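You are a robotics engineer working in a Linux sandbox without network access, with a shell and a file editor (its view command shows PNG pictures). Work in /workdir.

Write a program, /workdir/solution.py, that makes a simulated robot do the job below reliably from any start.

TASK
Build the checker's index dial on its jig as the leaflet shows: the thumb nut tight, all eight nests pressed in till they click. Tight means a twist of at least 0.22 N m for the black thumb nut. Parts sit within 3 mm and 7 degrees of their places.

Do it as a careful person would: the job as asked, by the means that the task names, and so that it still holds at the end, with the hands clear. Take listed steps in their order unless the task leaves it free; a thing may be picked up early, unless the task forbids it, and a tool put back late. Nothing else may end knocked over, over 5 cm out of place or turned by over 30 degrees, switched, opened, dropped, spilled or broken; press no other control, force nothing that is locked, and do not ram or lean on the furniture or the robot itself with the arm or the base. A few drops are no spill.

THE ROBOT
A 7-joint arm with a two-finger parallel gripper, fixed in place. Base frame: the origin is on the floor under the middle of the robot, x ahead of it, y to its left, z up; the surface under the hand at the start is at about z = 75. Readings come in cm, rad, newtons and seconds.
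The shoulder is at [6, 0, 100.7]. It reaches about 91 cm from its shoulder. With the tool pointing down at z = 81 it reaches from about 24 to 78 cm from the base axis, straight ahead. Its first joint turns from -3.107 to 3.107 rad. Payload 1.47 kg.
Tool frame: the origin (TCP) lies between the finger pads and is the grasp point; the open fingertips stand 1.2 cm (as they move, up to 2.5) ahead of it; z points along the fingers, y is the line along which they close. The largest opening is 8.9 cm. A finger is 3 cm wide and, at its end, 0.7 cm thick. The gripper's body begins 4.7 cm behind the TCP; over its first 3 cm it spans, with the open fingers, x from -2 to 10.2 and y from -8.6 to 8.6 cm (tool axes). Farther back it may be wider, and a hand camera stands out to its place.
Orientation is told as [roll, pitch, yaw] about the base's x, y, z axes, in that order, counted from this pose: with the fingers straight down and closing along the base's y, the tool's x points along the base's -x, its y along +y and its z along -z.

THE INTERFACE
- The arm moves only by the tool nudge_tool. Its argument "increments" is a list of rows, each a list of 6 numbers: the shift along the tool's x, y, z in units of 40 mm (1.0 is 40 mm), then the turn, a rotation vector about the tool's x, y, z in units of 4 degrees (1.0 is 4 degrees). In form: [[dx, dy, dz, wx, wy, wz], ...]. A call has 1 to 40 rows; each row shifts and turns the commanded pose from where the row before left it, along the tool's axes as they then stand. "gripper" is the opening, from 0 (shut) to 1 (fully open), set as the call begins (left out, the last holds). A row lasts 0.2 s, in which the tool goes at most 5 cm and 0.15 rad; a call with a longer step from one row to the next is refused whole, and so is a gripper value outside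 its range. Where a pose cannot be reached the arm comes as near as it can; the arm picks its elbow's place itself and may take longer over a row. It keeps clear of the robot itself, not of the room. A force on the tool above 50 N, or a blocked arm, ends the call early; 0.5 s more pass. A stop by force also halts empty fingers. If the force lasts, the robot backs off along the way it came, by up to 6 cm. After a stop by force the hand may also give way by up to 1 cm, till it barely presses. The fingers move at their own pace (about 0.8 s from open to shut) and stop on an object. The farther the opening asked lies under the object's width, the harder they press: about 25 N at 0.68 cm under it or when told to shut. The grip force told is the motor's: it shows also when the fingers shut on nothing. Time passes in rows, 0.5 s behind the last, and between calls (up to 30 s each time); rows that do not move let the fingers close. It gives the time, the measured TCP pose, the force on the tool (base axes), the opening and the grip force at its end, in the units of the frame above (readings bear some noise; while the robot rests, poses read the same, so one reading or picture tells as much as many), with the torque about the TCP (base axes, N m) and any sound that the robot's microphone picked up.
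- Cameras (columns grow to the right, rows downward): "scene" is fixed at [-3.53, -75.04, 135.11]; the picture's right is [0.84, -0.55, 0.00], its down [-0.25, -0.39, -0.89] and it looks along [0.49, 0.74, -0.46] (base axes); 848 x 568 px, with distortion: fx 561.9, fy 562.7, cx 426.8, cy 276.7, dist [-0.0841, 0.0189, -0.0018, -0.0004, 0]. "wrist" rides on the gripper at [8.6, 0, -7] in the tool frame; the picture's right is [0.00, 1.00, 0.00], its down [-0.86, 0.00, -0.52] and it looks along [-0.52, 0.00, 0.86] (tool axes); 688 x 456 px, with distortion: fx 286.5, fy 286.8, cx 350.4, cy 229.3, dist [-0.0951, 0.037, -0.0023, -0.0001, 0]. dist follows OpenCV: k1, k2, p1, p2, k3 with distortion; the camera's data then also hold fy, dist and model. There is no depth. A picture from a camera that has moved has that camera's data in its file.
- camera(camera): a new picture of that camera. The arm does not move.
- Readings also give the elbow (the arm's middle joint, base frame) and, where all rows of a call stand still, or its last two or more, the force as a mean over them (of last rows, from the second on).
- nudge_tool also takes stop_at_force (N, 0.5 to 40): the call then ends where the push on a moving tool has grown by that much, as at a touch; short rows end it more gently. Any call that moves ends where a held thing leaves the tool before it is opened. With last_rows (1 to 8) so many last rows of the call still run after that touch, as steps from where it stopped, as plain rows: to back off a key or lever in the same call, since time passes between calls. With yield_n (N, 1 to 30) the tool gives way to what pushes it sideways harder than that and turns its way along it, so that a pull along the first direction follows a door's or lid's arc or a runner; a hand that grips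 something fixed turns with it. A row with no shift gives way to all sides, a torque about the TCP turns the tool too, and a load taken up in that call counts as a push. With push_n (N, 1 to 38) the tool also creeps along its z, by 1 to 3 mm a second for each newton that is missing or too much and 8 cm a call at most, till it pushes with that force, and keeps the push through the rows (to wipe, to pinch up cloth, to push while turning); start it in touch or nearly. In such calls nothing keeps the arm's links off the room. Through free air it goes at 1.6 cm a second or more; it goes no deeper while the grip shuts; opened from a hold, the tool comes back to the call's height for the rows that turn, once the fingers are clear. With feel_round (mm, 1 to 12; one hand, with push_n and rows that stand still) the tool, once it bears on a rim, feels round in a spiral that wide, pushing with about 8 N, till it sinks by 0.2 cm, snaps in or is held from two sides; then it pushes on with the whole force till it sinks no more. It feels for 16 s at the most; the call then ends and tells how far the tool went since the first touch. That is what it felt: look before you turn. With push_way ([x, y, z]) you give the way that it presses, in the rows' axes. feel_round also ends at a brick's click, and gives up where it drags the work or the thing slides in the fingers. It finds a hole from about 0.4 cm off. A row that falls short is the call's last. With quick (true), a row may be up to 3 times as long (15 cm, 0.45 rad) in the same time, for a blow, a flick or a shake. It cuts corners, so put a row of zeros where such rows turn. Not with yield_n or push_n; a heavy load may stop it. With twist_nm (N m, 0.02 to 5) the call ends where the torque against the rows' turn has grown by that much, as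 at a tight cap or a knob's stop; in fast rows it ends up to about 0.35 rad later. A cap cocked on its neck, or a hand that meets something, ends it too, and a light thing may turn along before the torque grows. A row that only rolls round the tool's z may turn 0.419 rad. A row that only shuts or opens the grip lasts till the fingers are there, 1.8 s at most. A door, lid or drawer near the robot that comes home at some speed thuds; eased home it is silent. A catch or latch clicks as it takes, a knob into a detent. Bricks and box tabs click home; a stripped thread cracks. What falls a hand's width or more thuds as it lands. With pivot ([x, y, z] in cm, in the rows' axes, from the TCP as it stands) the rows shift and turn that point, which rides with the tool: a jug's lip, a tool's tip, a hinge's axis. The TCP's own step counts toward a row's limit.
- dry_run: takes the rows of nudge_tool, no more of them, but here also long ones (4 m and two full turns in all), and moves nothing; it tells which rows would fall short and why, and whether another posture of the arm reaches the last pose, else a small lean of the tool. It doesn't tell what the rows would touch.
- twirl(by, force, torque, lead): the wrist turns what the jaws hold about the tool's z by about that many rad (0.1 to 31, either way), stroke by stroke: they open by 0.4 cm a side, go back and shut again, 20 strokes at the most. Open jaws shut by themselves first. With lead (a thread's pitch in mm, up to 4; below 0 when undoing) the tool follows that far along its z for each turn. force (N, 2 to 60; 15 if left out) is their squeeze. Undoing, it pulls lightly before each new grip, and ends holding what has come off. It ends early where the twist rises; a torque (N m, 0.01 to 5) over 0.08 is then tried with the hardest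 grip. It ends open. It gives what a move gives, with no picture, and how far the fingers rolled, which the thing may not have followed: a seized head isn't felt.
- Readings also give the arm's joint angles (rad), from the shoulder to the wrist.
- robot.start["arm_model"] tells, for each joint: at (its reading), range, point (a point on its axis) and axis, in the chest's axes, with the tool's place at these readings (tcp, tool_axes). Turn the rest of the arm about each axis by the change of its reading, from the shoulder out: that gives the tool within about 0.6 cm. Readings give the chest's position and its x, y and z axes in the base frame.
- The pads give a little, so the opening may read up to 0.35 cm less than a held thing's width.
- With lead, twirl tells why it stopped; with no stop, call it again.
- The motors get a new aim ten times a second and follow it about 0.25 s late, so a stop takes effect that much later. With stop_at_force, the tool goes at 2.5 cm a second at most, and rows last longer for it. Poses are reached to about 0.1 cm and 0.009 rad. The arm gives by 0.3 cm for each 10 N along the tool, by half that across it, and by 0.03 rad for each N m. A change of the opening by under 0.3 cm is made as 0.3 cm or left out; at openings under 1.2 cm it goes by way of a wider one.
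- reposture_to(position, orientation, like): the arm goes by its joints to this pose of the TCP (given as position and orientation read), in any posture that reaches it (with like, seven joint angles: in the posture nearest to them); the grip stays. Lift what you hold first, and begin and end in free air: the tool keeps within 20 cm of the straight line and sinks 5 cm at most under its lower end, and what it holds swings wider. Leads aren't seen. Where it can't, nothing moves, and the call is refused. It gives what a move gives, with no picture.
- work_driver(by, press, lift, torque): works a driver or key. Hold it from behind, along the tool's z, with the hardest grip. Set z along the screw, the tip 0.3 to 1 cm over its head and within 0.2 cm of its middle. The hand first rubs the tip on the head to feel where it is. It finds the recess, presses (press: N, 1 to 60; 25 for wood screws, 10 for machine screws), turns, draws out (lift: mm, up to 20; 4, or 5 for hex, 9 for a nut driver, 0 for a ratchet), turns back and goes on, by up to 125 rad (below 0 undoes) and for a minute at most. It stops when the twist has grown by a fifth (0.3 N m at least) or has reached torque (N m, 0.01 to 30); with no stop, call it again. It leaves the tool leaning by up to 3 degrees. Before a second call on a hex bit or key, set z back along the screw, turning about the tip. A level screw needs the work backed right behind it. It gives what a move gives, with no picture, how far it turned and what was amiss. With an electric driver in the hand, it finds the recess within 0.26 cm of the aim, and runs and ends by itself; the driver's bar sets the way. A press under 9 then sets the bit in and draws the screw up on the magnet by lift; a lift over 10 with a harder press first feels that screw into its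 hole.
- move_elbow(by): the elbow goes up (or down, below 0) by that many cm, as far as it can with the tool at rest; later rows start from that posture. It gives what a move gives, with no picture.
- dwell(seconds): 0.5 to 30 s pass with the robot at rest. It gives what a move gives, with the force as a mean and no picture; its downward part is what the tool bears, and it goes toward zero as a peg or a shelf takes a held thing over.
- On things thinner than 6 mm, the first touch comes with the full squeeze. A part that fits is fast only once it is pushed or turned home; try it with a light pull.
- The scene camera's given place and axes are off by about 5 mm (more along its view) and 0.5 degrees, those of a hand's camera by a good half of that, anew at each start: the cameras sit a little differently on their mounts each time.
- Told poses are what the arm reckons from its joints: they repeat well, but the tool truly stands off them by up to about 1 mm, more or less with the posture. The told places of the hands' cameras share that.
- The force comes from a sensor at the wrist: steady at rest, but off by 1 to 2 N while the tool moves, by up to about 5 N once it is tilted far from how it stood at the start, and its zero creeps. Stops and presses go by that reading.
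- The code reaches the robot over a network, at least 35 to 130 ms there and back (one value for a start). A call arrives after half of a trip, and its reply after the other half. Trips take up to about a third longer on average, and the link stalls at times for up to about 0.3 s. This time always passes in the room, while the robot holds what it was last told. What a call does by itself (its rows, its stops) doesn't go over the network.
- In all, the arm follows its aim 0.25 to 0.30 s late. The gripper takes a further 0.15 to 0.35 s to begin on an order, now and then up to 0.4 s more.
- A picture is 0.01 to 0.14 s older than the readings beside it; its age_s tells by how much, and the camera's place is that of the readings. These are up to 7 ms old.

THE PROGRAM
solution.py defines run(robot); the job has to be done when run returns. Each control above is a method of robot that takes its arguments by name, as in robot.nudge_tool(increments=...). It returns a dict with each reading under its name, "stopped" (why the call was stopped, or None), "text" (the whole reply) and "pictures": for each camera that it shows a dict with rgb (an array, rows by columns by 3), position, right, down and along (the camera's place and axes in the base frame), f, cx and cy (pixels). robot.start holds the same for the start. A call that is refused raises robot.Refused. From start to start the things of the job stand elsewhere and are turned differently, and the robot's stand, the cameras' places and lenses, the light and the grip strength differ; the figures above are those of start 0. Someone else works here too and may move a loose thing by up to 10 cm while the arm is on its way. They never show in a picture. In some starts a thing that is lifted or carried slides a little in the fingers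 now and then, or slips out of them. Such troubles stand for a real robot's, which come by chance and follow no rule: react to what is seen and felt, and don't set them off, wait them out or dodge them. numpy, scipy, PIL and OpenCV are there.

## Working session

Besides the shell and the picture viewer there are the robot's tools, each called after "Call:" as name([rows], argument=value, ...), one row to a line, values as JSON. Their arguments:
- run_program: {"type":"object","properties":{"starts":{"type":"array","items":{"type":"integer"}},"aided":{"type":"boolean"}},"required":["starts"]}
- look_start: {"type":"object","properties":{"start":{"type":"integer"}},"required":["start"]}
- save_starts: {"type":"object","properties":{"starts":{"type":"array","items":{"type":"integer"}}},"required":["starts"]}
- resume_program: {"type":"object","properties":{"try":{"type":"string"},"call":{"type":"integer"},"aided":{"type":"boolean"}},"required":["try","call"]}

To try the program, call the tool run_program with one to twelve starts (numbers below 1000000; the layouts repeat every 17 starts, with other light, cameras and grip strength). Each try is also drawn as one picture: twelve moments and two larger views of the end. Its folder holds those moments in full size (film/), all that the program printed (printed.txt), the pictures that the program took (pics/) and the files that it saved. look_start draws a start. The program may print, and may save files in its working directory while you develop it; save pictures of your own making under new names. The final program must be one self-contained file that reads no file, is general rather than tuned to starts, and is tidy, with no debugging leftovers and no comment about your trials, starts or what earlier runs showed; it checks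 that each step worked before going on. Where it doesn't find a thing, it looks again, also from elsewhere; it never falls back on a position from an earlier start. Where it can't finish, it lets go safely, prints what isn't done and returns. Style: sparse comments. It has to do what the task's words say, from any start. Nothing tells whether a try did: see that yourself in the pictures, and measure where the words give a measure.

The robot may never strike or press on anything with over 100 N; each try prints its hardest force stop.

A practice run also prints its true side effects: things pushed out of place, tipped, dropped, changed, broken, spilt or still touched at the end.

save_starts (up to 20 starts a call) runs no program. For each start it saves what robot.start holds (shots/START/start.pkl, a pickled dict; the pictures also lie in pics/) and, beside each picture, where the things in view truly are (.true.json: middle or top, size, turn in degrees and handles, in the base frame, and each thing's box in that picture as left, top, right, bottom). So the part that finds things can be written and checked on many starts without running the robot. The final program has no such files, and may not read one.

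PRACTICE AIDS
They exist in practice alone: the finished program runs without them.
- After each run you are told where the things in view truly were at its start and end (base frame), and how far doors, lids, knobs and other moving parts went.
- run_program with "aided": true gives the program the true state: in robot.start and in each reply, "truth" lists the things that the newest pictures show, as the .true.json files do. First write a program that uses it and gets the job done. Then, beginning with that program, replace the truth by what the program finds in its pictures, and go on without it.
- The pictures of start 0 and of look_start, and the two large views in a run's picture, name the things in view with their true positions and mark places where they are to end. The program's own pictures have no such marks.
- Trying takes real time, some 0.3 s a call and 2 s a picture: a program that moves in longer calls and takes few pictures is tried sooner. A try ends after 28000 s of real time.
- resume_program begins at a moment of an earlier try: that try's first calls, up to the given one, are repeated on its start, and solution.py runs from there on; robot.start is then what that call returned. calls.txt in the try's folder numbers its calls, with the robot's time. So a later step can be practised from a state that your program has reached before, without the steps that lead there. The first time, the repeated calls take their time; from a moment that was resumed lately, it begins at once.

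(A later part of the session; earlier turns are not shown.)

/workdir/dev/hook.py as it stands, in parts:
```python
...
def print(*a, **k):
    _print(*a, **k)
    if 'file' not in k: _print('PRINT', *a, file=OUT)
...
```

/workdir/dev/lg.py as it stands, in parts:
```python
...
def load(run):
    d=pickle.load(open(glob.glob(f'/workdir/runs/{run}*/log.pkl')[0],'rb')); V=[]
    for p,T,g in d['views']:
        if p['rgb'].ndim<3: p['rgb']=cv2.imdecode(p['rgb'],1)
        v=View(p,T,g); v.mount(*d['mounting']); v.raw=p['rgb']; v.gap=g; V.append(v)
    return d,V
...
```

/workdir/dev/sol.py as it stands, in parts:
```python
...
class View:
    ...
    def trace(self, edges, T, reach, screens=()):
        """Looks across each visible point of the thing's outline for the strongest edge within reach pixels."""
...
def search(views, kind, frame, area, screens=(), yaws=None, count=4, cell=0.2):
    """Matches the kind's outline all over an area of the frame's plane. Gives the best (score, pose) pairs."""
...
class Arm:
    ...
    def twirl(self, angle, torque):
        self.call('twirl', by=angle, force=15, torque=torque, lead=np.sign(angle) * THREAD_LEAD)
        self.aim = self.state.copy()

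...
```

```bash
cd /workdir && sed -n 62,122p dev/src/f_station.py; cat > dev/mon.py <<'E'
import sys,cv2,glob,re,numpy as np
d,a,b=sys.argv[1],int(sys.argv[2]),int(sys.argv[3]); cols=int(sys.argv[4]) if len(sys.argv)>4 else 4
fs=sorted(glob.glob(f'/workdir/runs/{d}/pics/*_wrist.png'),key=lambda p:int(re.search(r'(\d+)_wrist',p)[1]))
fs=[f for f in fs if a<=int(re.search(r'(\d+)_wrist',f)[1])<=b]
k=1800/cols/688; ims=[]
for f in fs:
    im=cv2.resize(cv2.imread(f),None,fx=k,fy=k,interpolation=cv2.INTER_AREA); cv2.putText(im,f.split('/')[-1][:3],(5,25),0,.9,(0,255,255),2); ims.append(im)
while len(ims)%cols: ims.append(0*ims[0])
cv2.imwrite('/workdir/dev/o.png',np.vstack([np.hstack(ims[k:k+cols]) for k in range(0,len(ims),cols)]))
E
for s in 6065 8087 11120; do echo == $s; ls runs/041_start$s/pics | grep wrist.png | cut -c1-3 | tr '\n' ' '; echo; grep -n twirl runs/041_start$s/calls.txt; done; awk '{printf "%s:%s:%s  ", $1,$2,substr($4,1,5)}' runs/041_start11120/calls.txt | cut -c1-4000
```

```text
        if abs(opening - self.arm.gap) > 0.3 and not roomy[0]:
            self.travel(states[np.argmax(roomy) or -1])
        self.arm.grip(opening)

    def look(self, target, reach, worth, margin=0.0):
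        """Takes a picture of the target from the place whose view is worth the most, if there is one."""
        states = []
        for turn, lean, ahead, aside in product(rad(np.arange(20, 341, 40)), rad([0, -15, 15, 30]),
                                                (0.2, 0.5), (0, -0.5, 0.5)):
            state = np.r_[0, 0, 0, azimuth(target) + turn, lean, 0]
            ray = np.array([-ahead, aside, 1])
            state[:3] = target - apply(tool_pose(state), self.arm.lens + reach * ray / norm(ray))
            states.append(state)
        states = np.array(states)
        room = gaps(states, self.riding_points(), self.solids()).min(1)
        states = states[reachable(states) & (states[:, 2] > BENCH + 9) & (room > MARGIN + 0.5 + margin)]
        scores = np.array([worth(self.arm.view.moved(tool_pose(state))) for state in states])
        states, scores = states[scores > 0], scores[scores > 0]
        scores = scores / scores.max(initial=1e-9) - 0.04 * effort(states, self.arm.aim) - 0.2 * np.abs(states[:, 4])
        for state in states[np.argsort(-scores)[:9:3]]:
            way = self.way_to(state, margin)
            if way is not None:
                self.follow(way)
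                return self.arm.picture()
        return None

    def sweep(self, radius, height):
        """Pictures from an arc close to the robot, where nothing on the bench is in the way."""
        arm, views = self.arm, []
        sides = rad([-50, -10, 30, 70])[::1 if azimuth(arm.state) < rad(10) else -1]
        turn = rad(25 if arm.state[3] - azimuth(arm.state) < np.pi else 335)
        for side in (azimuth(arm.state), *sides):
            arm.glide(near_robot(side, turn, radius, height))
            if side in sides:
                views.append(arm.picture())
        return views

    def find_jig(self):
        """Finds the jig and what stands by it, and calibrates the camera on it. Gives the pictures taken."""
        views = []
        for radius, height in ((30, 35), (33, 43), (27, 29)):
            views += self.sweep(radius, height)
            score, self.jig = search(views, JIG, pose(z=BENCH), (10, 80, -60, 70), cell=0.35, count=1)[0]
            if score < 0.5:
                continue
            self.find_furniture(views)
            close = self.circle_jig()
            for group in (close, close + views):
                self.arm.mounting, self.jig, share = calibrate(group, self.jig)
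            for view in close + views:
                view.mount(*self.arm.mounting)
            if share > 0.6:
                self.find_furniture(views + close)
                return views + close
        raise GiveUp('the jig was not found')

    def circle_jig(self):
        middle, outline = apply(self.jig, [4.5, 0, 1.2]), apply(self.jig, JIG.outline[:, :3])
        stations = [(20, 30), (100, 22), (180, 24), (260, 22), (340, 24)]
        views = []
        for turn, reach in stations[::1 if self.arm.state[3] - azimuth(self.arm.state) < np.pi else -1]:
== 6065
000 006 009 014 019 029 033 038 043 049 058 065 071 082 087 092 097 106 111 115 121 130 140 149 170 179 197 202 207 215 219 224 229 236 241 245 253 274 285 293 298 301 307 311 315 320 324 328 336 341 347 353 362 372 378 
224:224 457.2 s twirl
225:225 512.1 s twirl
226:226 541.2 s twirl
227:227 554.2 s twirl
343:343 806.4 s twirl
344:344 871.9 s twirl
345:345 921.4 s twirl
== 8087
000 003 008 013 017 027 032 037 043 047 056 069 077 098 103 115 124 128 133 139 149 153 162 187 196 219 224 229 237 242 246 253 259 264 268 274 296 307 315 318 329 335 339 343 348 352 356 365 371 378 384 393 403 405 409 415 
244:244 484.6 s twirl
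245:245 542.4 s twirl
246:246 601.9 s twirl
247:247 614.9 s twirl
378:378 880.0 s twirl
379:379 945.4 s twirl
380:380 994.0 s twirl
== 11120
000 003 008 012 017 024 030 035 040 044 053 062 074 087 097 102 107 111 115 119 126 130 136 145 155 166 178 186 188 192 201 207 211 218 226 235 247 259 265 269 273 281 287 291 297 306 315 325 336 344 352 360 365 371 376 382 390 398 408 419 427 431 440 448 452 460 467 476 486 497 506 510 518 526 531 538 545 554 565 575 583 589 593 599 607 611 619 627 635 647 657 663 670 682 688 692 699 706 715 725 
1:1.2:nudge  2:2.2:nudge  3:2.2:camer  4:3.4:nudge  5:4.6:nudge  6:5.7:repos  7:5.7:camer  8:7.1:nudge  9:8.4:nudge  10:9.6:repos  11:9.6:camer  12:10.8:nudge  13:12.1:nudge  14:13.3:repos  15:13.3:camer  16:15.8:nudge  17:16.9:nudge  18:18.1:nudge  19:19.2:repos  20:20.4:nudge  21:20.4:camer  22:21.9:nudge  23:23.2:nudge  24:24.4:repos  25:25.7:nudge  26:25.8:camer  27:27.2:nudge  28:28.6:nudge  29:30.0:nudge  30:30.0:camer  31:31.7:nudge  32:32.8:repos  33:34.3:nudge  34:34.4:camer  35:36.0:nudge  36:37.6:nudge  37:38.7:repos  38:38.7:camer  39:40.4:nudge  40:42.5:nudge  41:44.3:repos  42:45.4:nudge  43:46.6:nudge  44:47.6:repos  45:47.7:camer  46:49.3:nudge  47:50.9:nudge  48:52.0:repos  49:53.3:nudge  50:54.4:repos  51:55.8:nudge  52:56.9:repos  53:56.9:camer  54:58.4:nudge  55:59.7:nudge  56:61.1:nudge  57:62.5:nudge  58:63.5:repos  59:64.5:repos  60:65.5:repos  61:66.5:repos  62:67.5:repos  63:67.6:camer  64:68.7:repos  65:69.7:repos  66:70.7:repos  67:71.7:repos  68:72.7:repos  69:74.1:nudge  70:75.2:repos  71:77.2:nudge  72:79.1:nudge  73:79.2:camer  74:111.3:nudge  75:112.5:nudge  76:113.8:nudge  77:115.2:nudge  78:116.6:nudge  79:118.1:nudge  80:119.4:nudge  81:119.5:camer  82:120.3:nudge  83:123.9:nudge  84:125.7:nudge  85:125.7:camer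  86:127.5:nudge  87:128.4:nudge  88:130.4:nudge  89:132.0:nudge  90:132.0:camer  91:133.4:nudge  92:135.4:nudge  93:135.4:camer  94:137.6:nudge  95:138.8:nudge  96:139.8:repos  97:139.8:camer  98:141.2:nudge  99:142.5:nudge  100:142.6:camer  101:143.9:nudge  102:145.1:nudge  103:146.2:nudge  104:147.3:repos  105:148.7:nudge  106:148.7:camer  107:149.6:nudge  108:153.3:nudge  109:155.1:nudge  110:155.1:camer  111:156.9:nudge  112:158.1:nudge  113:159.5:nudge  114:160.8:nudge  115:160.9:camer  116:161.9:nudge  117:170.5:nudge  118:178.7:nudge  119:180.6:nudge  120:182.4:nudge  121:183.2:nudge  122:183.2:camer  123:184.8:nudge  124:193.4:nudge  125:196.9:nudge  126:200.7:nudge  127:202.7:nudge  128:204.5:nudge  129:205.3:nudge  130:205.3:camer  131:206.3:nudge  132:214.9:nudge  133:218.6:nudge  134:238.9:nudge  135:240.9:nudge  136:242.7:nudge  137:244.1:nudge  138:245.4:nudge  139:245.5:camer  140:246.7:nudge  141:251.9:nudge  142:252.8:nudge  143:254.2:nudge  144:255.3:nudge  145:256.5:nudge  146:258.1:nudge  147:259.2:repos  148:260.6:nudge  149:261.8:repos  150:261.8:camer  151:264.1:nudge  152:266.2:repos  153:268.3:nudge  154:269.6:repos  155:271.1:nudge  156:272.2:repos  157:272.2:camer  158:273.6:nudge  159:273.7:camer  160:275.0:nudge  161:277.0:nudge  162:278.3:nudge  163:278.4:camer  164:279.9:nudge  165:281.3:nudge  166:282.6:repos  167:284.1:nudge  168:285.5:nudge  169:286.7:repos  170:288.2:nudge  171:288.2:camer  172:308.3:nudge  173:309.7:nudge  174:311.1:nudge  175:312.6:nudge  176:312.7:camer  177:313.5:nudge  178:317.3:nudge  179:319.3:nudge  180:319.3:camer  181:321.1:nudge  182:322.3:nudge  183:323.7:nudge  184:324.8:repos  185:326.2:nudge  186:326.2:camer  187:327.2:nudge  188:335.8:nudge  189:344.0:nudge  190:346.0:nudge  191:347.8:nudge  192:348.5:nudge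  193:348.6:camer  194:349.6:nudge  195:358.1:nudge  196:361.6:nudge  197:370.2:nudge  198:372.1:nudge  199:373.9:nudge  200:374.7:nudge  201:374.8:camer  202:375.8:nudge  203:384.3:nudge  204:388.0:nudge  205:391.5:nudge  206:393.5:nudge  207:395.4:nudge  208:396.6:repos  209:398.0:nudge  210:399.4:nudge  211:400.4:repos  212:400.5:camer  213:401.9:nudge  214:407.1:nudge  215:408.5:nudge  216:409.8:nudge  217:411.0:nudge  218:412.3:nudge  219:413.7:nudge  220:414.7:repos  221:415.9:nudge  222:417.1:repos  223:417.1:camer  224:418.6:nudge  225:420.0:nudge  226:421.3:repos  227:422.8:nudge  228:424.0:repos  229:424.0:camer  230:425.6:nudge  231:426.7:repos  232:428.0:nudge  233:428.1:camer  234:429.4:nudge  235:430.8:nudge  236:432.1:nudge  237:432.2:camer  238:433.7:nudge  239:434.8:repos  240:436.2:nudge  241:437.4:repos  242:438.9:nudge  243:440.0:repos  244:440.0:camer  245:458.2:nudge  246:459.4:nudge  247:460.6:
```

```bash
cd /workdir && python dev/mon.py 041_start11120 80 145 3
```

```text
(no output)
```

View /workdir/dev/o.png

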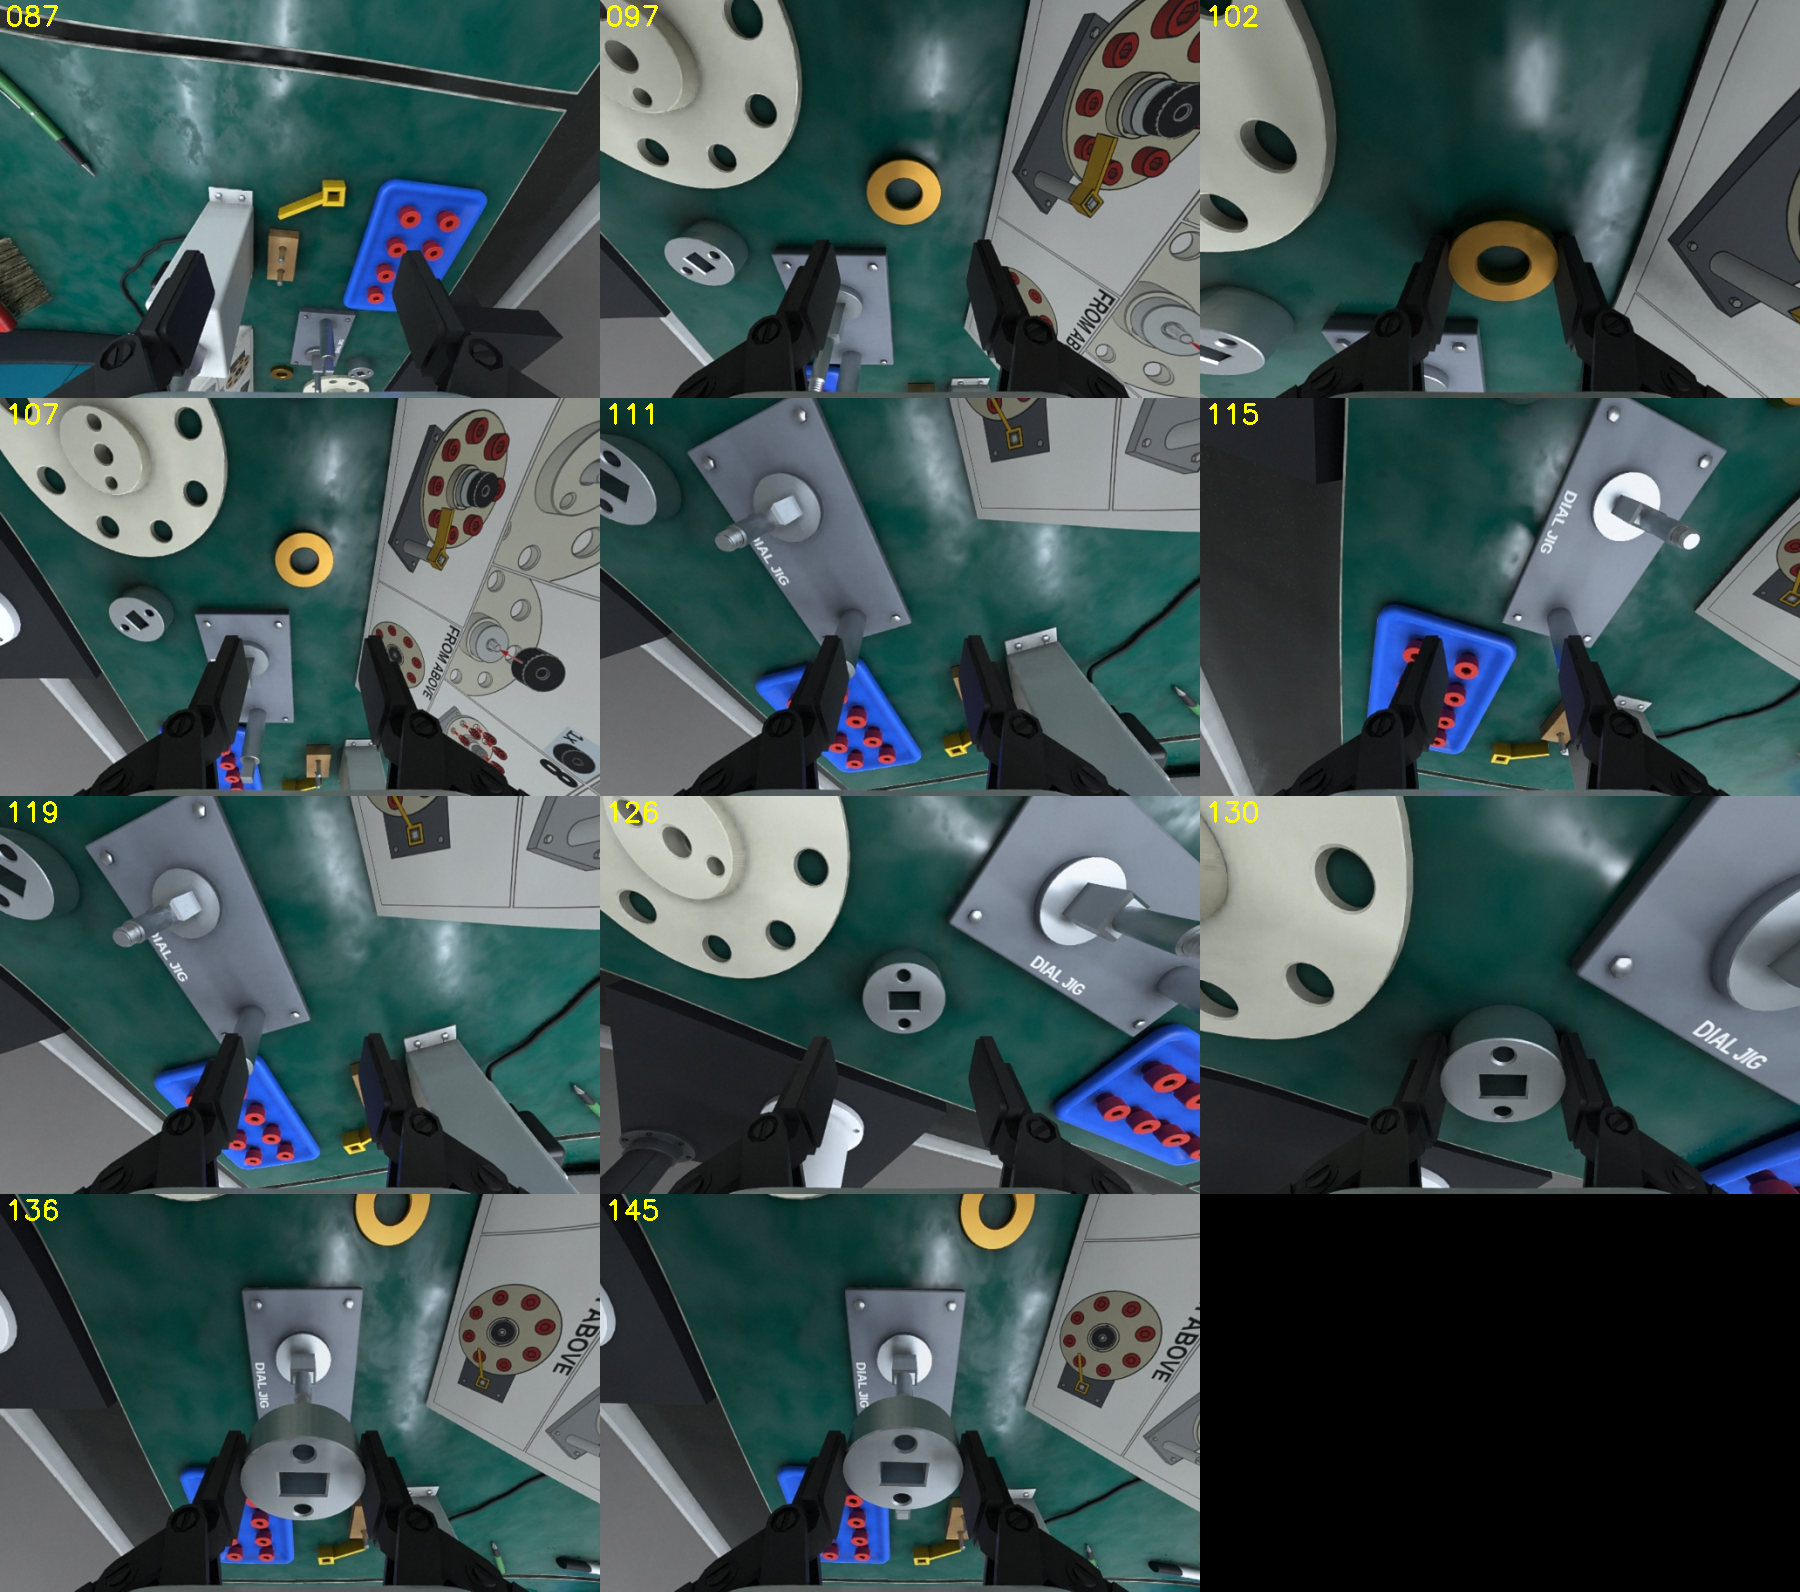

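```bash
cd /workdir && sed -n 215,232p runs/041_start6065/calls.txt | tr '\n' ';'; echo; sed -n 335,360p runs/041_start6065/calls.txt | tr '\n' ';'; echo; sed -n 370,390p runs/041_start8087/calls.txt | tr '\n' ';'; cat > solution.py <<'E'
def run(robot):
    r = robot.start
    print(r['stopped'], r['position'], r['orientation'], r['joint angles'], r['finger_gap'])
    for _ in range(4):
        r = robot.twirl(by=12, force=15, torque=0.3, lead=1.5)
        print(r['t'], r['stopped'], r['position'], r['orientation'], r['joint angles'], r['finger_gap'], r['fingers rolled'], r['strokes'])
    for _ in range(4):
        r = robot.twirl(by=-12, force=15, torque=1.0, lead=-1.5)
        print(r['t'], r['stopped'], r['position'], r['orientation'], r['joint angles'], r['finger_gap'], r['fingers rolled'], r['strokes'])
        if r['finger_gap'] < 4.5: break
E
python - <<'E'
import pickle,glob,numpy as np
for f in sorted(glob.glob('/workdir/runs/0[23]*/trace.txt')):
    L=open(f).read().split('\n')
    for i,l in enumerate(L):
        if 'screwed' in l:
            import os
            lg=f.replace('trace.txt','log.pkl')
            if not os.path.exists(lg): continue
            J=np.array(pickle.load(open(lg,'rb'))['joints'])
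            dt=np.diff(J[:,0]); k=[j for j in range(len(dt)-2) if dt[j]>45 and dt[j+1]>45]
            for j in k[:1]:
                print(f.split('/')[-2], np.round(J[j:j+5,10],2), np.round(J[j+4,10]-J[j,10],2), np.round(J[j:j+5,7],2))
            break
E
```

```text
215 386.5 s reposture_to;216 388.1 s nudge_tool;217 389.6 s nudge_tool;218 389.8 s camera;219 391.1 s nudge_tool;220 394.6 s nudge_tool;221 400.3 s nudge_tool;222 401.4 s nudge_tool;223 403.9 s nudge_tool;224 457.2 s twirl;225 512.1 s twirl;226 541.2 s twirl;227 554.2 s twirl;228 555.5 s nudge_tool;229 557.5 s nudge_tool;230 558.5 s nudge_tool;231 559.8 s nudge_tool;232 561.2 s reposture_to;
335 735.4 s reposture_to;336 735.5 s camera;337 740.6 s nudge_tool;338 742.1 s nudge_tool;339 743.6 s nudge_tool;340 744.5 s nudge_tool;341 748.4 s nudge_tool;342 750.6 s nudge_tool;343 806.4 s twirl;344 871.9 s twirl;345 921.4 s twirl;346 923.3 s nudge_tool;347 924.6 s nudge_tool;348 933.5 s nudge_tool;349 942.2 s nudge_tool;350 943.7 s nudge_tool;351 945.2 s nudge_tool;352 946.3 s nudge_tool;
370 810.2 s camera;371 815.5 s nudge_tool;372 817.0 s nudge_tool;373 818.5 s nudge_tool;374 820.0 s nudge_tool;375 820.8 s nudge_tool;376 824.6 s nudge_tool;377 826.7 s nudge_tool;378 880.0 s twirl;379 945.4 s twirl;380 994.0 s twirl;381 995.8 s nudge_tool;382 997.1 s nudge_tool;383 1006.0 s nudge_tool;384 1014.0 s nudge_tool;385 1015.2 s nudge_tool;386 1016.7 s nudge_tool;387 1017.7 s nudge_tool;024_start17 [87.1  86.9  86.67 86.64 86.65] -0.45 [1.32 0.04 2.48 0.52 0.7 ]
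024_start27 [87.15 86.86 86.58 86.34 86.34] -0.81 [1.39 0.84 0.3  1.22 1.23]
024_start31 [87.16 86.92 86.61 86.44 86.44] -0.72 [1.37 0.8  0.23 1.27 1.36]
028_start9 [87.26 87.03 86.69 86.5  86.49] -0.77 [1.38 0.8  0.26 1.2  1.22]
029_start18 [87.15 86.98 86.66 86.49 86.47] -0.68 [1.37 0.85 0.31 1.36 1.38]
029_start20 [87.16 86.86 86.56 86.45 86.45] -0.71 [1.39 0.8  0.23 1.19 1.33]
029_start21 [87.01 86.76 86.46 86.3  86.27] -0.74 [1.36 0.88 0.36 1.25 1.26]
029_start22 [87.13 86.83 86.58 86.45 86.45] -0.68 [1.38 0.8  0.26 1.18 1.18]
029_start23 [87.21 86.91 86.67 86.52 86.51] -0.7 [1.37 0.8  0.23 1.28 1.3 ]
029_start24 [87.16 86.88 86.64 86.58 86.55] -0.61 [1.38 0.83 0.27 1.28 1.29]
034_start21 [87.25 86.98 86.69 86.62 86.59] -0.66 [1.35 0.87 0.33 1.48 1.48]
034_start26 [87.14 86.82 86.54 86.4  86.41] -0.73 [1.36 0.79 0.21 1.07 1.1 ]
```

Call:
resume_program(try="041_start6065", call=223)

```text
start 6065: the program ran to its end; ended at 715 s after 7 calls; force stops 0; side effects: id knob is still touched; picture: runs/042_start6065/film.png
truly, at the start (base frame, cm): bronze thrust ring middle [28.7, 58.7, 75.5], turned 146.0 degrees; index dial middle [14.6, 50.9, 76.1], turned -32.0 degrees; steel dowel middle [52.6, 32.1, 77.4], turned -75.0 degrees; steel dowel middle [53.8, 27.9, 77.4], turned -75.0 degrees; yellow reject gate middle [73.6, 19.5, 76.0], turned -124.0 degrees; red nest middle [43.6, 13.5, 76.3], turned -43.0 degrees; red nest middle [47.4, 10.0, 76.3], turned -43.0 degrees; red nest middle [51.2, 6.4, 76.3], turned -43.0 degrees; red nest middle [55.0, 2.9, 76.3], turned -43.0 degrees; red nest middle [47.3, 17.5, 76.3], turned -43.0 degrees; red nest middle [51.1, 13.9, 76.3], turned -43.0 degrees; red nest middle [54.9, 10.4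, 76.3], turned -43.0 degrees; red nest middle [58.7, 6.8, 76.3], turned -43.0 degrees; black thumb nut middle [4.9, 65.1, 76.1], turned 20.0 degrees; nest tray middle [51.2, 10.2, 75.7], turned -43.0 degrees; dowel holder middle [53.2, 30.0, 75.9], turned -75.0 degrees
truly, at the end (base frame, cm): index dial middle [35.9, 41.6, 81.5], turned -45.0 degrees; steel clamp ring middle [36.0, 41.6, 83.1], turned -37.0 degrees; yellow reject gate middle [73.6, 19.5, 76.0], turned -124.0 degrees; red nest middle [43.6, 13.5, 76.3], turned -43.0 degrees; red nest middle [47.4, 10.0, 76.3], turned -43.0 degrees; red nest middle [51.2, 6.4, 76.3], turned -43.0 degrees; red nest middle [55.0, 2.9, 76.3], turned -43.0 degrees; red nest middle [47.3, 17.5, 76.3], turned -43.0 degrees; red nest middle [51.1, 13.9, 76.3], turned -43.0 degrees; red nest middle [54.9, 10.4, 76.3], turned -43.0 degrees; red nest middle [58.7, 6.8, 76.3], turned -43.0 degrees; black thumb nut middle [35.9, 41.5, 86.0], turned 84.0 degrees; dowel holder middle [53.2, 30.0, 75.9], turned -75.0 degrees; leaflet middle [41.5, 68.4, 88.3], turned -45.0 degrees; nest tray middle [51.2, 10.2, 75.7], turned -43.0 degrees; optical thread checker cord middle [69.1, 52.4, 76.0]
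truly, parts that move: checker fan turns from 0 (shut) to 360 (open) degrees: 0 at the start, 0 to 0 on the way, 0 at the end
stopped in row 9: the force on the tool changed by as much as was asked; the commanded pose now lies on the row's line, as far along as the tool got [35.94, 41.52, 87.36] [0.002, 0.0, 2.693] [1.3, 0.265, -0.375, 2.011, 0.124, 0.89, 1.306] 4.15
457.2 None [35.91, 41.55, 87.1] [0.023, -0.003, -3.03] [1.211, 0.272, -0.276, 1.993, 0.077, 0.906, 0.784] 6.17 12.008 6
512.1 None [35.91, 41.54, 86.99] [0.023, -0.012, -2.464] [1.182, 0.271, -0.243, 1.997, 0.059, 0.901, 0.23] 6.2 12.008 6
541.2 the twist at the wrist rose to the torque asked for [35.93, 41.58, 86.95] [0.028, 0.026, 2.693] [1.388, 0.297, -0.459, 1.99, 0.126, 0.911, 1.314] 6.08 4.939 4
554.2 the twist at the wrist rose to the torque asked for [35.93, 41.56, 86.96] [0.019, 0.028, 2.681] [1.377, 0.288, -0.447, 2.0, 0.12, 0.897, 1.33] 6.08 0.017 2
609.9 None [35.88, 41.56, 87.28] [0.017, -0.037, -1.022] [0.681, 0.257, 0.3, 2.016, -0.15, 0.885, -1.052] 6.08 -12.008 5
676.2 None [35.89, 41.53, 87.55] [0.03, -0.017, -1.588] [0.578, 0.262, 0.407, 2.012, -0.176, 0.895, -0.473] 6.08 -12.008 6
714.5 it has come off its thread and is still held [35.85, 41.46, 88.25] [-0.033, 0.003, 1.208] [0.028, 0.407, 1.021, 1.993, -0.461, 0.976, -3.068] 4.03 -9.076 4
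```

```bash
cd /workdir && cp dev/final_v1.py solution.py && cp -r dev/src dev/src_v1 && cat dev/src/c_vision.py; cat dev/lg.py; ls runs/*/log.pkl | wc -l; nproc
```

```text
# ---------------------------------------------------------------- vision

class View:
    """A picture of the wrist camera, with the hand's pose when it was taken."""

    def __init__(self, picture, tool, opening):
        self.rgb = cv2.GaussianBlur(picture['rgb'].astype(np.float32), (0, 0), 0.7)
        self.focal = np.array([picture['f'], picture['fy']])
        self.centre = np.array([picture['cx'], picture['cy']])
        self.dist = picture['dist']
        self.told = pose(*picture['position'])
        axes = np.array([picture['right'], picture['down'], picture['along']], float).T
        self.told[:3, :3] = Rotation.from_matrix(axes).as_matrix()
        self.T = self.told
        self.tool = tool
        self.screens = [s.grown(0.06).at(tool) for s in hand_solids(round(opening, 1))]

    @cached_property
    def grain(self):
        """How clear an edge runs through each pixel, and its direction as a doubled angle."""
        dx, dy = (cv2.Sobel(self.rgb, -1, *order) / 8 for order in ((1, 0), (0, 1)))
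        xx, yy, xy = (cv2.GaussianBlur(square.sum(2), (0, 0), 0.8) for square in (dx * dx, dy * dy, dx * dy))
        return np.dstack([xx - yy, 2 * xy]) / (xx + yy + 1e-3)[..., None] * (1 - 6 / (np.sqrt(xx + yy) + 6))[..., None]

    def mount(self, error, offset=(0, 0, 0)):
        self.T = pose(*offset) @ nudged(self.told, error, self.told)

    def moved(self, tool):
        """The view that the camera would have from another pose of the hand."""
        other, change = copy(self), tool @ inv(self.tool)
        other.tool, other.T, other.screens = tool, change @ self.T, [s.at(change) for s in self.screens]
        return other

    def project(self, points):
        q = (points - self.T[:3, 3]) @ self.T[:3, :3]
        x, y = np.moveaxis(q[..., :2] / np.maximum(q[..., 2:], 0.5), -1, 0)
        k1, k2, p1, p2, k3 = self.dist
        r2 = x * x + y * y
        gain = 1 + r2 * (k1 + r2 * (k2 + r2 * k3))
        bent = [x * gain + 2 * p1 * x * y + p2 * (r2 + 2 * x * x), y * gain + p1 * (r2 + 2 * y * y) + 2 * p2 * x * y]
        return np.stack(bent, -1) * self.focal + self.centre

    def sees(self, points, screens=()):
        eye, pixels = self.T[:3, 3], self.project(points)
        shown = ((pixels > 5) & (pixels < np.array(self.rgb.shape[1::-1]) - 6)).all(-1)
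        shown &= (points - eye) @ self.T[:3, 2] > 0.5 * norm(points - eye, axis=-1)
        for solid in [*self.screens, *screens]:
            shown[shown] = ~solid.hides(eye, points[shown])
        return shown

    def sample(self, pixels):
        return cv2.remap(self.rgb, pixels.astype(np.float32), None, cv2.INTER_CUBIC)

    def match(self, kind, T, shifts, screens=()):
        """How much of the thing's outline runs along edges at each shift of its pose, and how long that outline is."""
        points, ways = kind.all_edges(apply(inv(T), self.T[:3, 3]))
        if not len(points):
            return np.zeros(len(shifts)), 0.0
        points, ahead = apply(T, points), apply(T, points + 0.01 * ways)
        along = (self.project(ahead) - self.project(points)) @ [1, 1j]
        weights = abs(along) / abs(along).max() * self.sees(points, screens)
        grain = cv2.remap(self.grain, self.project(points + shifts).astype(np.float32), None, cv2.INTER_LINEAR)
        return -(grain @ [1, -1j] * (along / abs(along)) ** 2).real @ weights, weights.sum()

    def trace(self, edges, T, reach, screens=()):
        """Looks across each visible point of the thing's outline for the strongest edge within reach pixels."""
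        points, ways = edges(apply(inv(T), self.T[:3, 3]))
        shown = self.sees(apply(T, points), screens)
        points, ways = points[shown], ways[shown]
        if not shown.any():
            return points, np.zeros((0, 2)), np.zeros((0, 2)), np.zeros(0, bool)
        pixels = self.project(apply(T, points))
        across = unit(self.project(apply(T, points + 0.01 * ways)) - pixels)[:, ::-1] * [1, -1]
        steps = np.arange(-reach - 1, reach + 1.01, 0.25)
        profile = self.sample(pixels[:, None] + across[:, None] * steps[:, None])
        slope, steps = norm(profile[:, 4:] - profile[:, :-4], axis=2), steps[3:-3]
        before, here, after = slope[:, :-2], slope[:, 1:-1], slope[:, 2:]
        peaks = np.where((here >= before) & (here > after), here, 0)
        best = np.arange(len(points)), np.argmax(np.sqrt(peaks) * np.exp(-0.5 * (steps / reach) ** 2), axis=1)
        bend = np.minimum(before[best] - 2 * here[best] + after[best], -1e-6)
        shift = steps[best[1]] + 0.25 * np.clip(0.5 * (before[best] - after[best]) / bend, -1, 1)
        floor = np.maximum(4.0, 0.04 * profile.mean((1, 2)))
        return points, pixels + across * shift[:, None], across, peaks[best] > floor


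def misfit(views, found, T):
    return [((v.project(apply(T, points)) - at) * across).sum(1)[good]
            for v, (points, at, across, good) in zip(views, found)]


def fit(views, kind, guess, spread, reaches=(5, 3, 2), screens=(), frame=None, start=np.zeros(6), edges=None):
    """Fits the outline to the edges. Gives the pose and the share of its visible points that lie on an edge.

    spread tells how far the pose may be expected to stray from the guess, along and about the frame's axes."""
    frame = pose(*guess[:3, 3]) if frame is None else frame
    spread = np.array(spread, float)
    free = np.eye(6)[:, spread > 0] * spread[spread > 0]
    x = start[spread > 0] / spread[spread > 0]
    for reach in reaches:
        found = [v.trace(edges or kind.edges, nudged(guess, free @ x, frame), reach, screens) for v in views]

        def residuals(x):
            return np.concatenate(misfit(views, found, nudged(guess, free @ x, frame)) + [0.5 * x])
        x = least_squares(residuals, x, loss='cauchy', f_scale=max(0.5, reach / 4), max_nfev=12).x
    T = nudged(guess, free @ x, frame)
    visible = sum(len(f[0]) for f in found)
    close = sum((np.abs(r) < 1).sum() for r in misfit(views, found, T))
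    return T, close / max(visible, 0.3 * len(kind.outline))


def calibrate(views, jig):
    """Finds the camera's mounting error together with the jig's pose, from views of it from several sides."""
    views = [v for v in views if v.sees(apply(jig, JIG.outline[:, :3])).mean() > 0.5]
    spread = np.array([0.5, 0.5, 0.8, 0.008, 0.008, 0.008, 1, 1, 0.1])
    # The told camera places are tied to the told TCP by a lever and a small constant offset.
    lever = np.vstack([np.c_[v.told[:3, :3], np.eye(3)[:, :2]] for v in views])
    apart = np.concatenate([v.tool[:3, 3] - v.told[:3, 3] for v in views])
    offset = np.r_[np.linalg.lstsq(lever, apart, rcond=None)[0][3:], 0]

    def settle(x):
        for v in views:
            v.mount(x[:6] * spread[:6], offset)
        return pose(*x[6:8], 0) @ jig @ pose(yaw=x[8] * spread[8])
    x = np.zeros(9)
    for reach in (14, 10, 7, 4, 3, 2, 2):
        T = settle(x)
        found = [v.trace(JIG.edges, T, reach) for v in views]
        x = least_squares(lambda x: np.concatenate(misfit(views, found, settle(x)) + [0.5 * x]),
                          x, loss='cauchy', f_scale=max(0.4, reach / 4), max_nfev=15).x
    T = settle(x)
    shares = [(np.abs(r) < 1).sum() / max(len(f[0]), 1) for r, f in zip(misfit(views, found, T), found)]
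    return (x[:6] * spread[:6], offset), T, np.median(shares)


def plane_grid(frame, area, z, cell):
    x, y = np.meshgrid(np.arange(area[0], area[1], cell), np.arange(area[2], area[3], cell))
    return apply(frame, np.stack([x, y, np.full_like(x, z)], -1))


def grounded(points, solids):
    """The points moved up or down to the top of whatever is there, unless that hangs over them."""
    flat, height = points * [1, 1, 0], np.full(points.shape[:-1], BENCH)
    for solid in solids:
        middle, half = solid.T[2, 3], solid.half[2]
        over = (solid.gap(flat + middle * UP) < 0) & (middle - half < points[..., 2] + 1)
        height = np.maximum(height, over * (middle + half))
    return flat + height[..., None] * UP


def search(views, kind, frame, area, screens=(), yaws=None, count=4, cell=0.2):
    """Matches the kind's outline all over an area of the frame's plane. Gives the best (score, pose) pairs."""
    grid = plane_grid(frame, area, kind.level, cell)
    slopes, weights = np.zeros(grid.shape[:2] + (2,), np.float32), np.full(grid.shape[:2], 1e-9, np.float32)
    for v in views:
        flat = cv2.GaussianBlur(v.sample(v.project(grid)) @ np.float32(kind.channel), (0, 0), 0.8)
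        slope = np.dstack([cv2.Sobel(flat, -1, 1, 0), cv2.Sobel(flat, -1, 0, 1)]) / 8
        weight = v.sees(grid, screens) * (30 / norm(grid - v.T[:3, 3], axis=-1)) ** 4
        slopes += slope / (norm(slope, axis=2, keepdims=True) + 3) * weight[..., None]
        weights += weight
    slopes /= weights[..., None]
    outline = kind.top[np.abs(kind.top[:, 2] - kind.level) < 1]
    half = int(norm(outline[:, :2], axis=1).max() / cell) + 1
    if yaws is None:
        yaws = np.arange(0, max(kind.period, 1e-3), min(rad(10), 2.5 / half))
    best, best_yaw = np.zeros_like(weights), np.zeros_like(weights)
    for yaw in yaws:
        turn = pose(yaw=yaw)[:2, :2]
        column, row = (np.round(outline[:, :2] @ turn.T / cell).astype(int) + half).T
        kernel = np.zeros((2 * half + 1, 2 * half + 1, 2), np.float32)
        np.add.at(kernel, (row, column), -outline[:, 3:5] @ turn.T / len(outline))
        score = sum(cv2.filter2D(slopes[..., k], -1, kernel[..., k], borderType=cv2.BORDER_CONSTANT) for k in (0, 1))
        best_yaw[score > best] = yaw
        best = np.maximum(best, score)
    hits = []
    for _ in range(count):
        _, score, _, (column, row) = cv2.minMaxLoc(best)
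        hits.append((score, pose(*grid[row, column, :2], frame[2, 3], yaw_of(frame) + best_yaw[row, column])))
        cv2.circle(best, (column, row), int(1.8 / cell), 0, -1)
    return hits


def face_colour(views, kind, T, screens=()):
    rim = kind.top[np.abs(kind.top[:, 2] - kind.level) < 0.1]
    points = apply(T, rim[:, :3] - 0.25 * rim[:, 3:6])
    samples = [v.sample(v.project(points)[None])[0][v.sees(points, screens)] for v in views]
    return np.median(np.vstack(samples + [np.zeros((1, 3))]), axis=0)


def dial_by_its_dowel_holes(views, T):
    """The nest holes repeat every 45 degrees; the dark dowel holes tell those turns apart."""
    turns = [T @ pose(yaw=yaw) for yaw in rad([0, 45, 90, 135])]
    holes = np.array([apply(turn, [(-DOWEL_CIRCLE, 0, 2.1), (DOWEL_CIRCLE, 0, 2.1)]) for turn in turns])
    light = sum(v.sample(v.project(holes)).sum((1, 2)) for v in views if v.sees(holes).all())
    return turns[np.argmin(light)]


def pose_in_hand(view, kind, believed):
    """The held part's pose and the fit's share. It may have slid down or turned between the fingers."""
    pads = tool_pose([*apply(believed, np.mean(kind.band) * UP), state_of(view.tool)[3], 0, 0])
    yaw = 0.01 * bool(kind.period)
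    best = fit([view], kind, believed, (0.04, 0.06, 0.005, 0, 0.003, yaw), (6, 4, 3, 2), frame=pads)
    if best[1] > 0.7 and distance(best[0], believed) < 0.2:
        return best
    merit = best[1] - 0.5 * distance(best[0], believed)
    for z, pitch in product((0, -0.4, 0.4, 0.8, 1.2), (0, -0.2, 0.2)):
        T, share = fit([view], kind, believed, (0.02, 0.05, 0.5, 0.005, 0.05, yaw), (7, 4, 3, 2), frame=pads,
                       start=np.array([0, 0, z, 0, pitch, 0]))
        change = inv(pads) @ T @ inv(believed) @ pads
        doubt = 0.5 * abs(change[0, 3]) + 0.05 * abs(change[2, 3]) + 0.3 * tilt_of(change)
        if share - doubt > merit:
            best, merit = (T, share), share - doubt
    return best


def has_colour(rgb, colour):
    red, green, blue = np.moveaxis(rgb, -1, 0)
    grey = (red < 1.4 * blue) & (red > 0.72 * green)
    return {'red': red > 1.5 * green, 'warm': (red > 1.25 * blue) & (red > 0.9 * green), 'blue': blue > 1.15 * green,
            'pale': grey & (green > 70), 'dark': grey & (green < 125)}[colour]


def coloured(views, kind, points, solids):
    """Which points of a grid have the kind's colour in the pictures that show them without glare, two at least."""
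    samples = np.array([v.sample(v.project(points)) for v in views])
    matches = has_colour(samples, kind.colour)
    likely = matches.sum(0) > 1
    shown = np.array([v.sees(points[likely], solids) for v in views]) & (matches | (samples[..., 1] < 220))[:, likely]
    likely[likely] = (matches[:, likely] & shown).sum(0) > np.maximum(0.7 * shown.sum(0), 1)
    return likely


def patches(points, reach):
    """The middles of the clusters among the points."""
    middles = []
    while len(points):
        counts = KDTree(points).query_ball_point(points, reach, return_length=True)
        if counts.max() < 3:
            break
        middles.append(points[norm(points - points[np.argmax(counts)], axis=1) < reach].mean(0))
        points = points[norm(points - middles[-1], axis=1) > reach + 0.7]
    return middles


def attitudes(kind):
    """Turns about the part's middle that point its axis every way it may come to rest."""
    steepest = 45 if kind is DIAL else 90 if kind in TWO_FACED else 180
    return [pose(yaw=heading, pitch=tilt) @ pose(*-kind.middle, yaw=spin)
            for tilt in rad(np.arange(0, steepest + 1, 15))
            for heading in np.linspace(0, 2 * np.pi, round(24 * np.sin(tilt)) or 1, endpoint=False)
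            for spin in rad(np.arange(0, {GATE: 360, DIAL: 45}.get(kind, 1), 15))]


def nearest_views(views, target, solids):
    screens = [solid for solid in solids if solid.gap(target) > 0]
    return sorted((v for v in views if v.sees(target[None], screens)[0]), key=lambda v: norm(v.T[:3, 3] - target))[:4]


def search_attitudes(views, kind, centre, spots):
    """Matches the part in every attitude, with its middle at the spots that go with it. Gives the best poses."""
    hits = []
    for turn in attitudes(kind) if views else ():
        middles = spots(turn)
        matches = [v.match(kind, pose(*centre) @ turn, middles[:, None] - centre) for v in views]
        scores = sum(found - 0.2 * length for found, length in matches)
        hits.append((scores.max(), pose(*middles[np.argmax(scores)]) @ turn))
    return [T for _, T in sorted(hits, key=lambda hit: -hit[0])[:6]]


def search_resting(views, kind, centre, solids):
    """Poses of a part that may rest on the solids anywhere round the centre."""
    span = kind.radius + 5.5
    ground = grounded(plane_grid(pose(*centre), (-span, span, -span, span), 2, 0.1), solids)
    places = plane_grid(pose(*centre), (-3, 3, -3, 3), 0, 0.2).reshape(-1, 1, 3)

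    def spots(turn):
        rims = apply(turn, kind.rims[:, :3])
        column, row, _ = np.moveaxis(np.rint((places + rims - ground[0, 0]) / 0.1).astype(int), -1, 0)
        return np.c_[places[:, 0, :2], (ground[row, column, 2] - rims[:, 2]).max(1)]
    return search_attitudes(nearest_views(views, centre, solids), kind, centre, spots)


def search_hanging(views, kind, centre, solids):
    """Poses of a part that may have caught on a pin or in a hole close to the centre."""
    spots = np.vstack([plane_grid(pose(*centre), (-1.5, 1.5, -1.5, 1.5), z, 0.25) for z in np.arange(-1, 1, 0.25)])
    return search_attitudes(nearest_views(views, centre + UP, solids), kind, centre, lambda _: spots.reshape(-1, 3))


def agreement(views, kind, T, solids):
    """How well the edges in the pictures bear out the part at that pose."""
    found, length = sum((np.hstack(v.match(kind, T, np.zeros((1, 1, 3)), solids)) for v in views), np.zeros(2))
    return found / (length + 30)


def fit_tumbled(views, kind, guesses, solids):
    """Fits a part that may lie in any way. Gives how well the pictures bear out the best pose, and that pose."""
    def refine(T):
        middle = apply(T, kind.middle)
        T, _ = fit(views, kind, T, (0.3, 0.3, 0.15, 0.15, 0.15, 0.15), (4, 3, 2), solids, pose(*middle),
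                   edges=kind.all_edges)
        rims = apply(T, kind.rims[:, :3])
        sunk = (grounded(rims, solids) - rims)[:, 2].max()
        if kind is DOWEL and abs(sunk) < 0.45:
            T = raised(T, sunk)
        return agreement(views, kind, T, solids), T
    views = nearest_views(views, apply(guesses[0], kind.middle + UP), solids) if guesses else []
    if len(views) < 2:
        return 0.0, None
    _, T = max(map(refine, guesses), key=lambda hit: hit[0])
    spins = rad(np.arange(0, 180, 15) if kind in (HUB, DIAL) else [0])
    merit, T = max((refine(T @ pose(yaw=spin)) for spin in spins), key=lambda hit: hit[0])
    body = Thing(kind, T).solids()
    face = np.vstack([solid.grown(-0.2).skin(0.4) for solid in body]) + 0.15 * UP
    face = face[np.min([solid.gap(face + 0.3 * UP) for solid in body], axis=0) > 0]
    return merit * (coloured(views, kind, face[None], []).mean() > 0.4), T
import sys,glob,pickle,json,time; sys.path.insert(0,'/workdir/dev')
from sol import *
from mont import mont
np.set_printoptions(precision=3,suppress=True,linewidth=190)
def load(run):
    d=pickle.load(open(glob.glob(f'/workdir/runs/{run}*/log.pkl')[0],'rb')); V=[]
    for p,T,g in d['views']:
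        if p['rgb'].ndim<3: p['rgb']=cv2.imdecode(p['rgb'],1)
        v=View(p,T,g); v.mount(*d['mounting']); v.raw=p['rgb']; v.gap=g; V.append(v)
    return d,V
def overlay(v,kind,T,half=None,zoom=4,reach=3,screens=(),size=None,gain=1,tum=False):
    P=v.project(apply(T,kind.outline[:,:3])); c=(P.min(0)+P.max(0))/2
    half=half or (P.max(0)-P.min(0)).max()/2+12
    if size: zoom=size/2/half
    M=np.array([[zoom,0,zoom*(half-c[0])],[0,zoom,zoom*(half-c[1])]]); n=int(2*half*zoom)
    im=cv2.warpAffine(np.clip(255*(v.raw[...,::-1]/255.)**(1/gain),0,255).astype(np.uint8),M,(n,n),flags=cv2.INTER_CUBIC)
    pts,at,ac,good=v.trace(kind.all_edges if tum else kind.edges,T,reach,screens); P=v.project(apply(T,pts)); shown=range(len(P))
    f=lambda p:tuple((16*(M@np.r_[p,1])).round().astype(int))
    for i,a,g in zip(shown,at,good):
        cv2.circle(im,f(P[i]),24,(0,255,0),-1,cv2.LINE_AA,4)
        if g: cv2.circle(im,f(a),20,(0,0,255),-1,cv2.LINE_AA,4)
    return im
95
2
```

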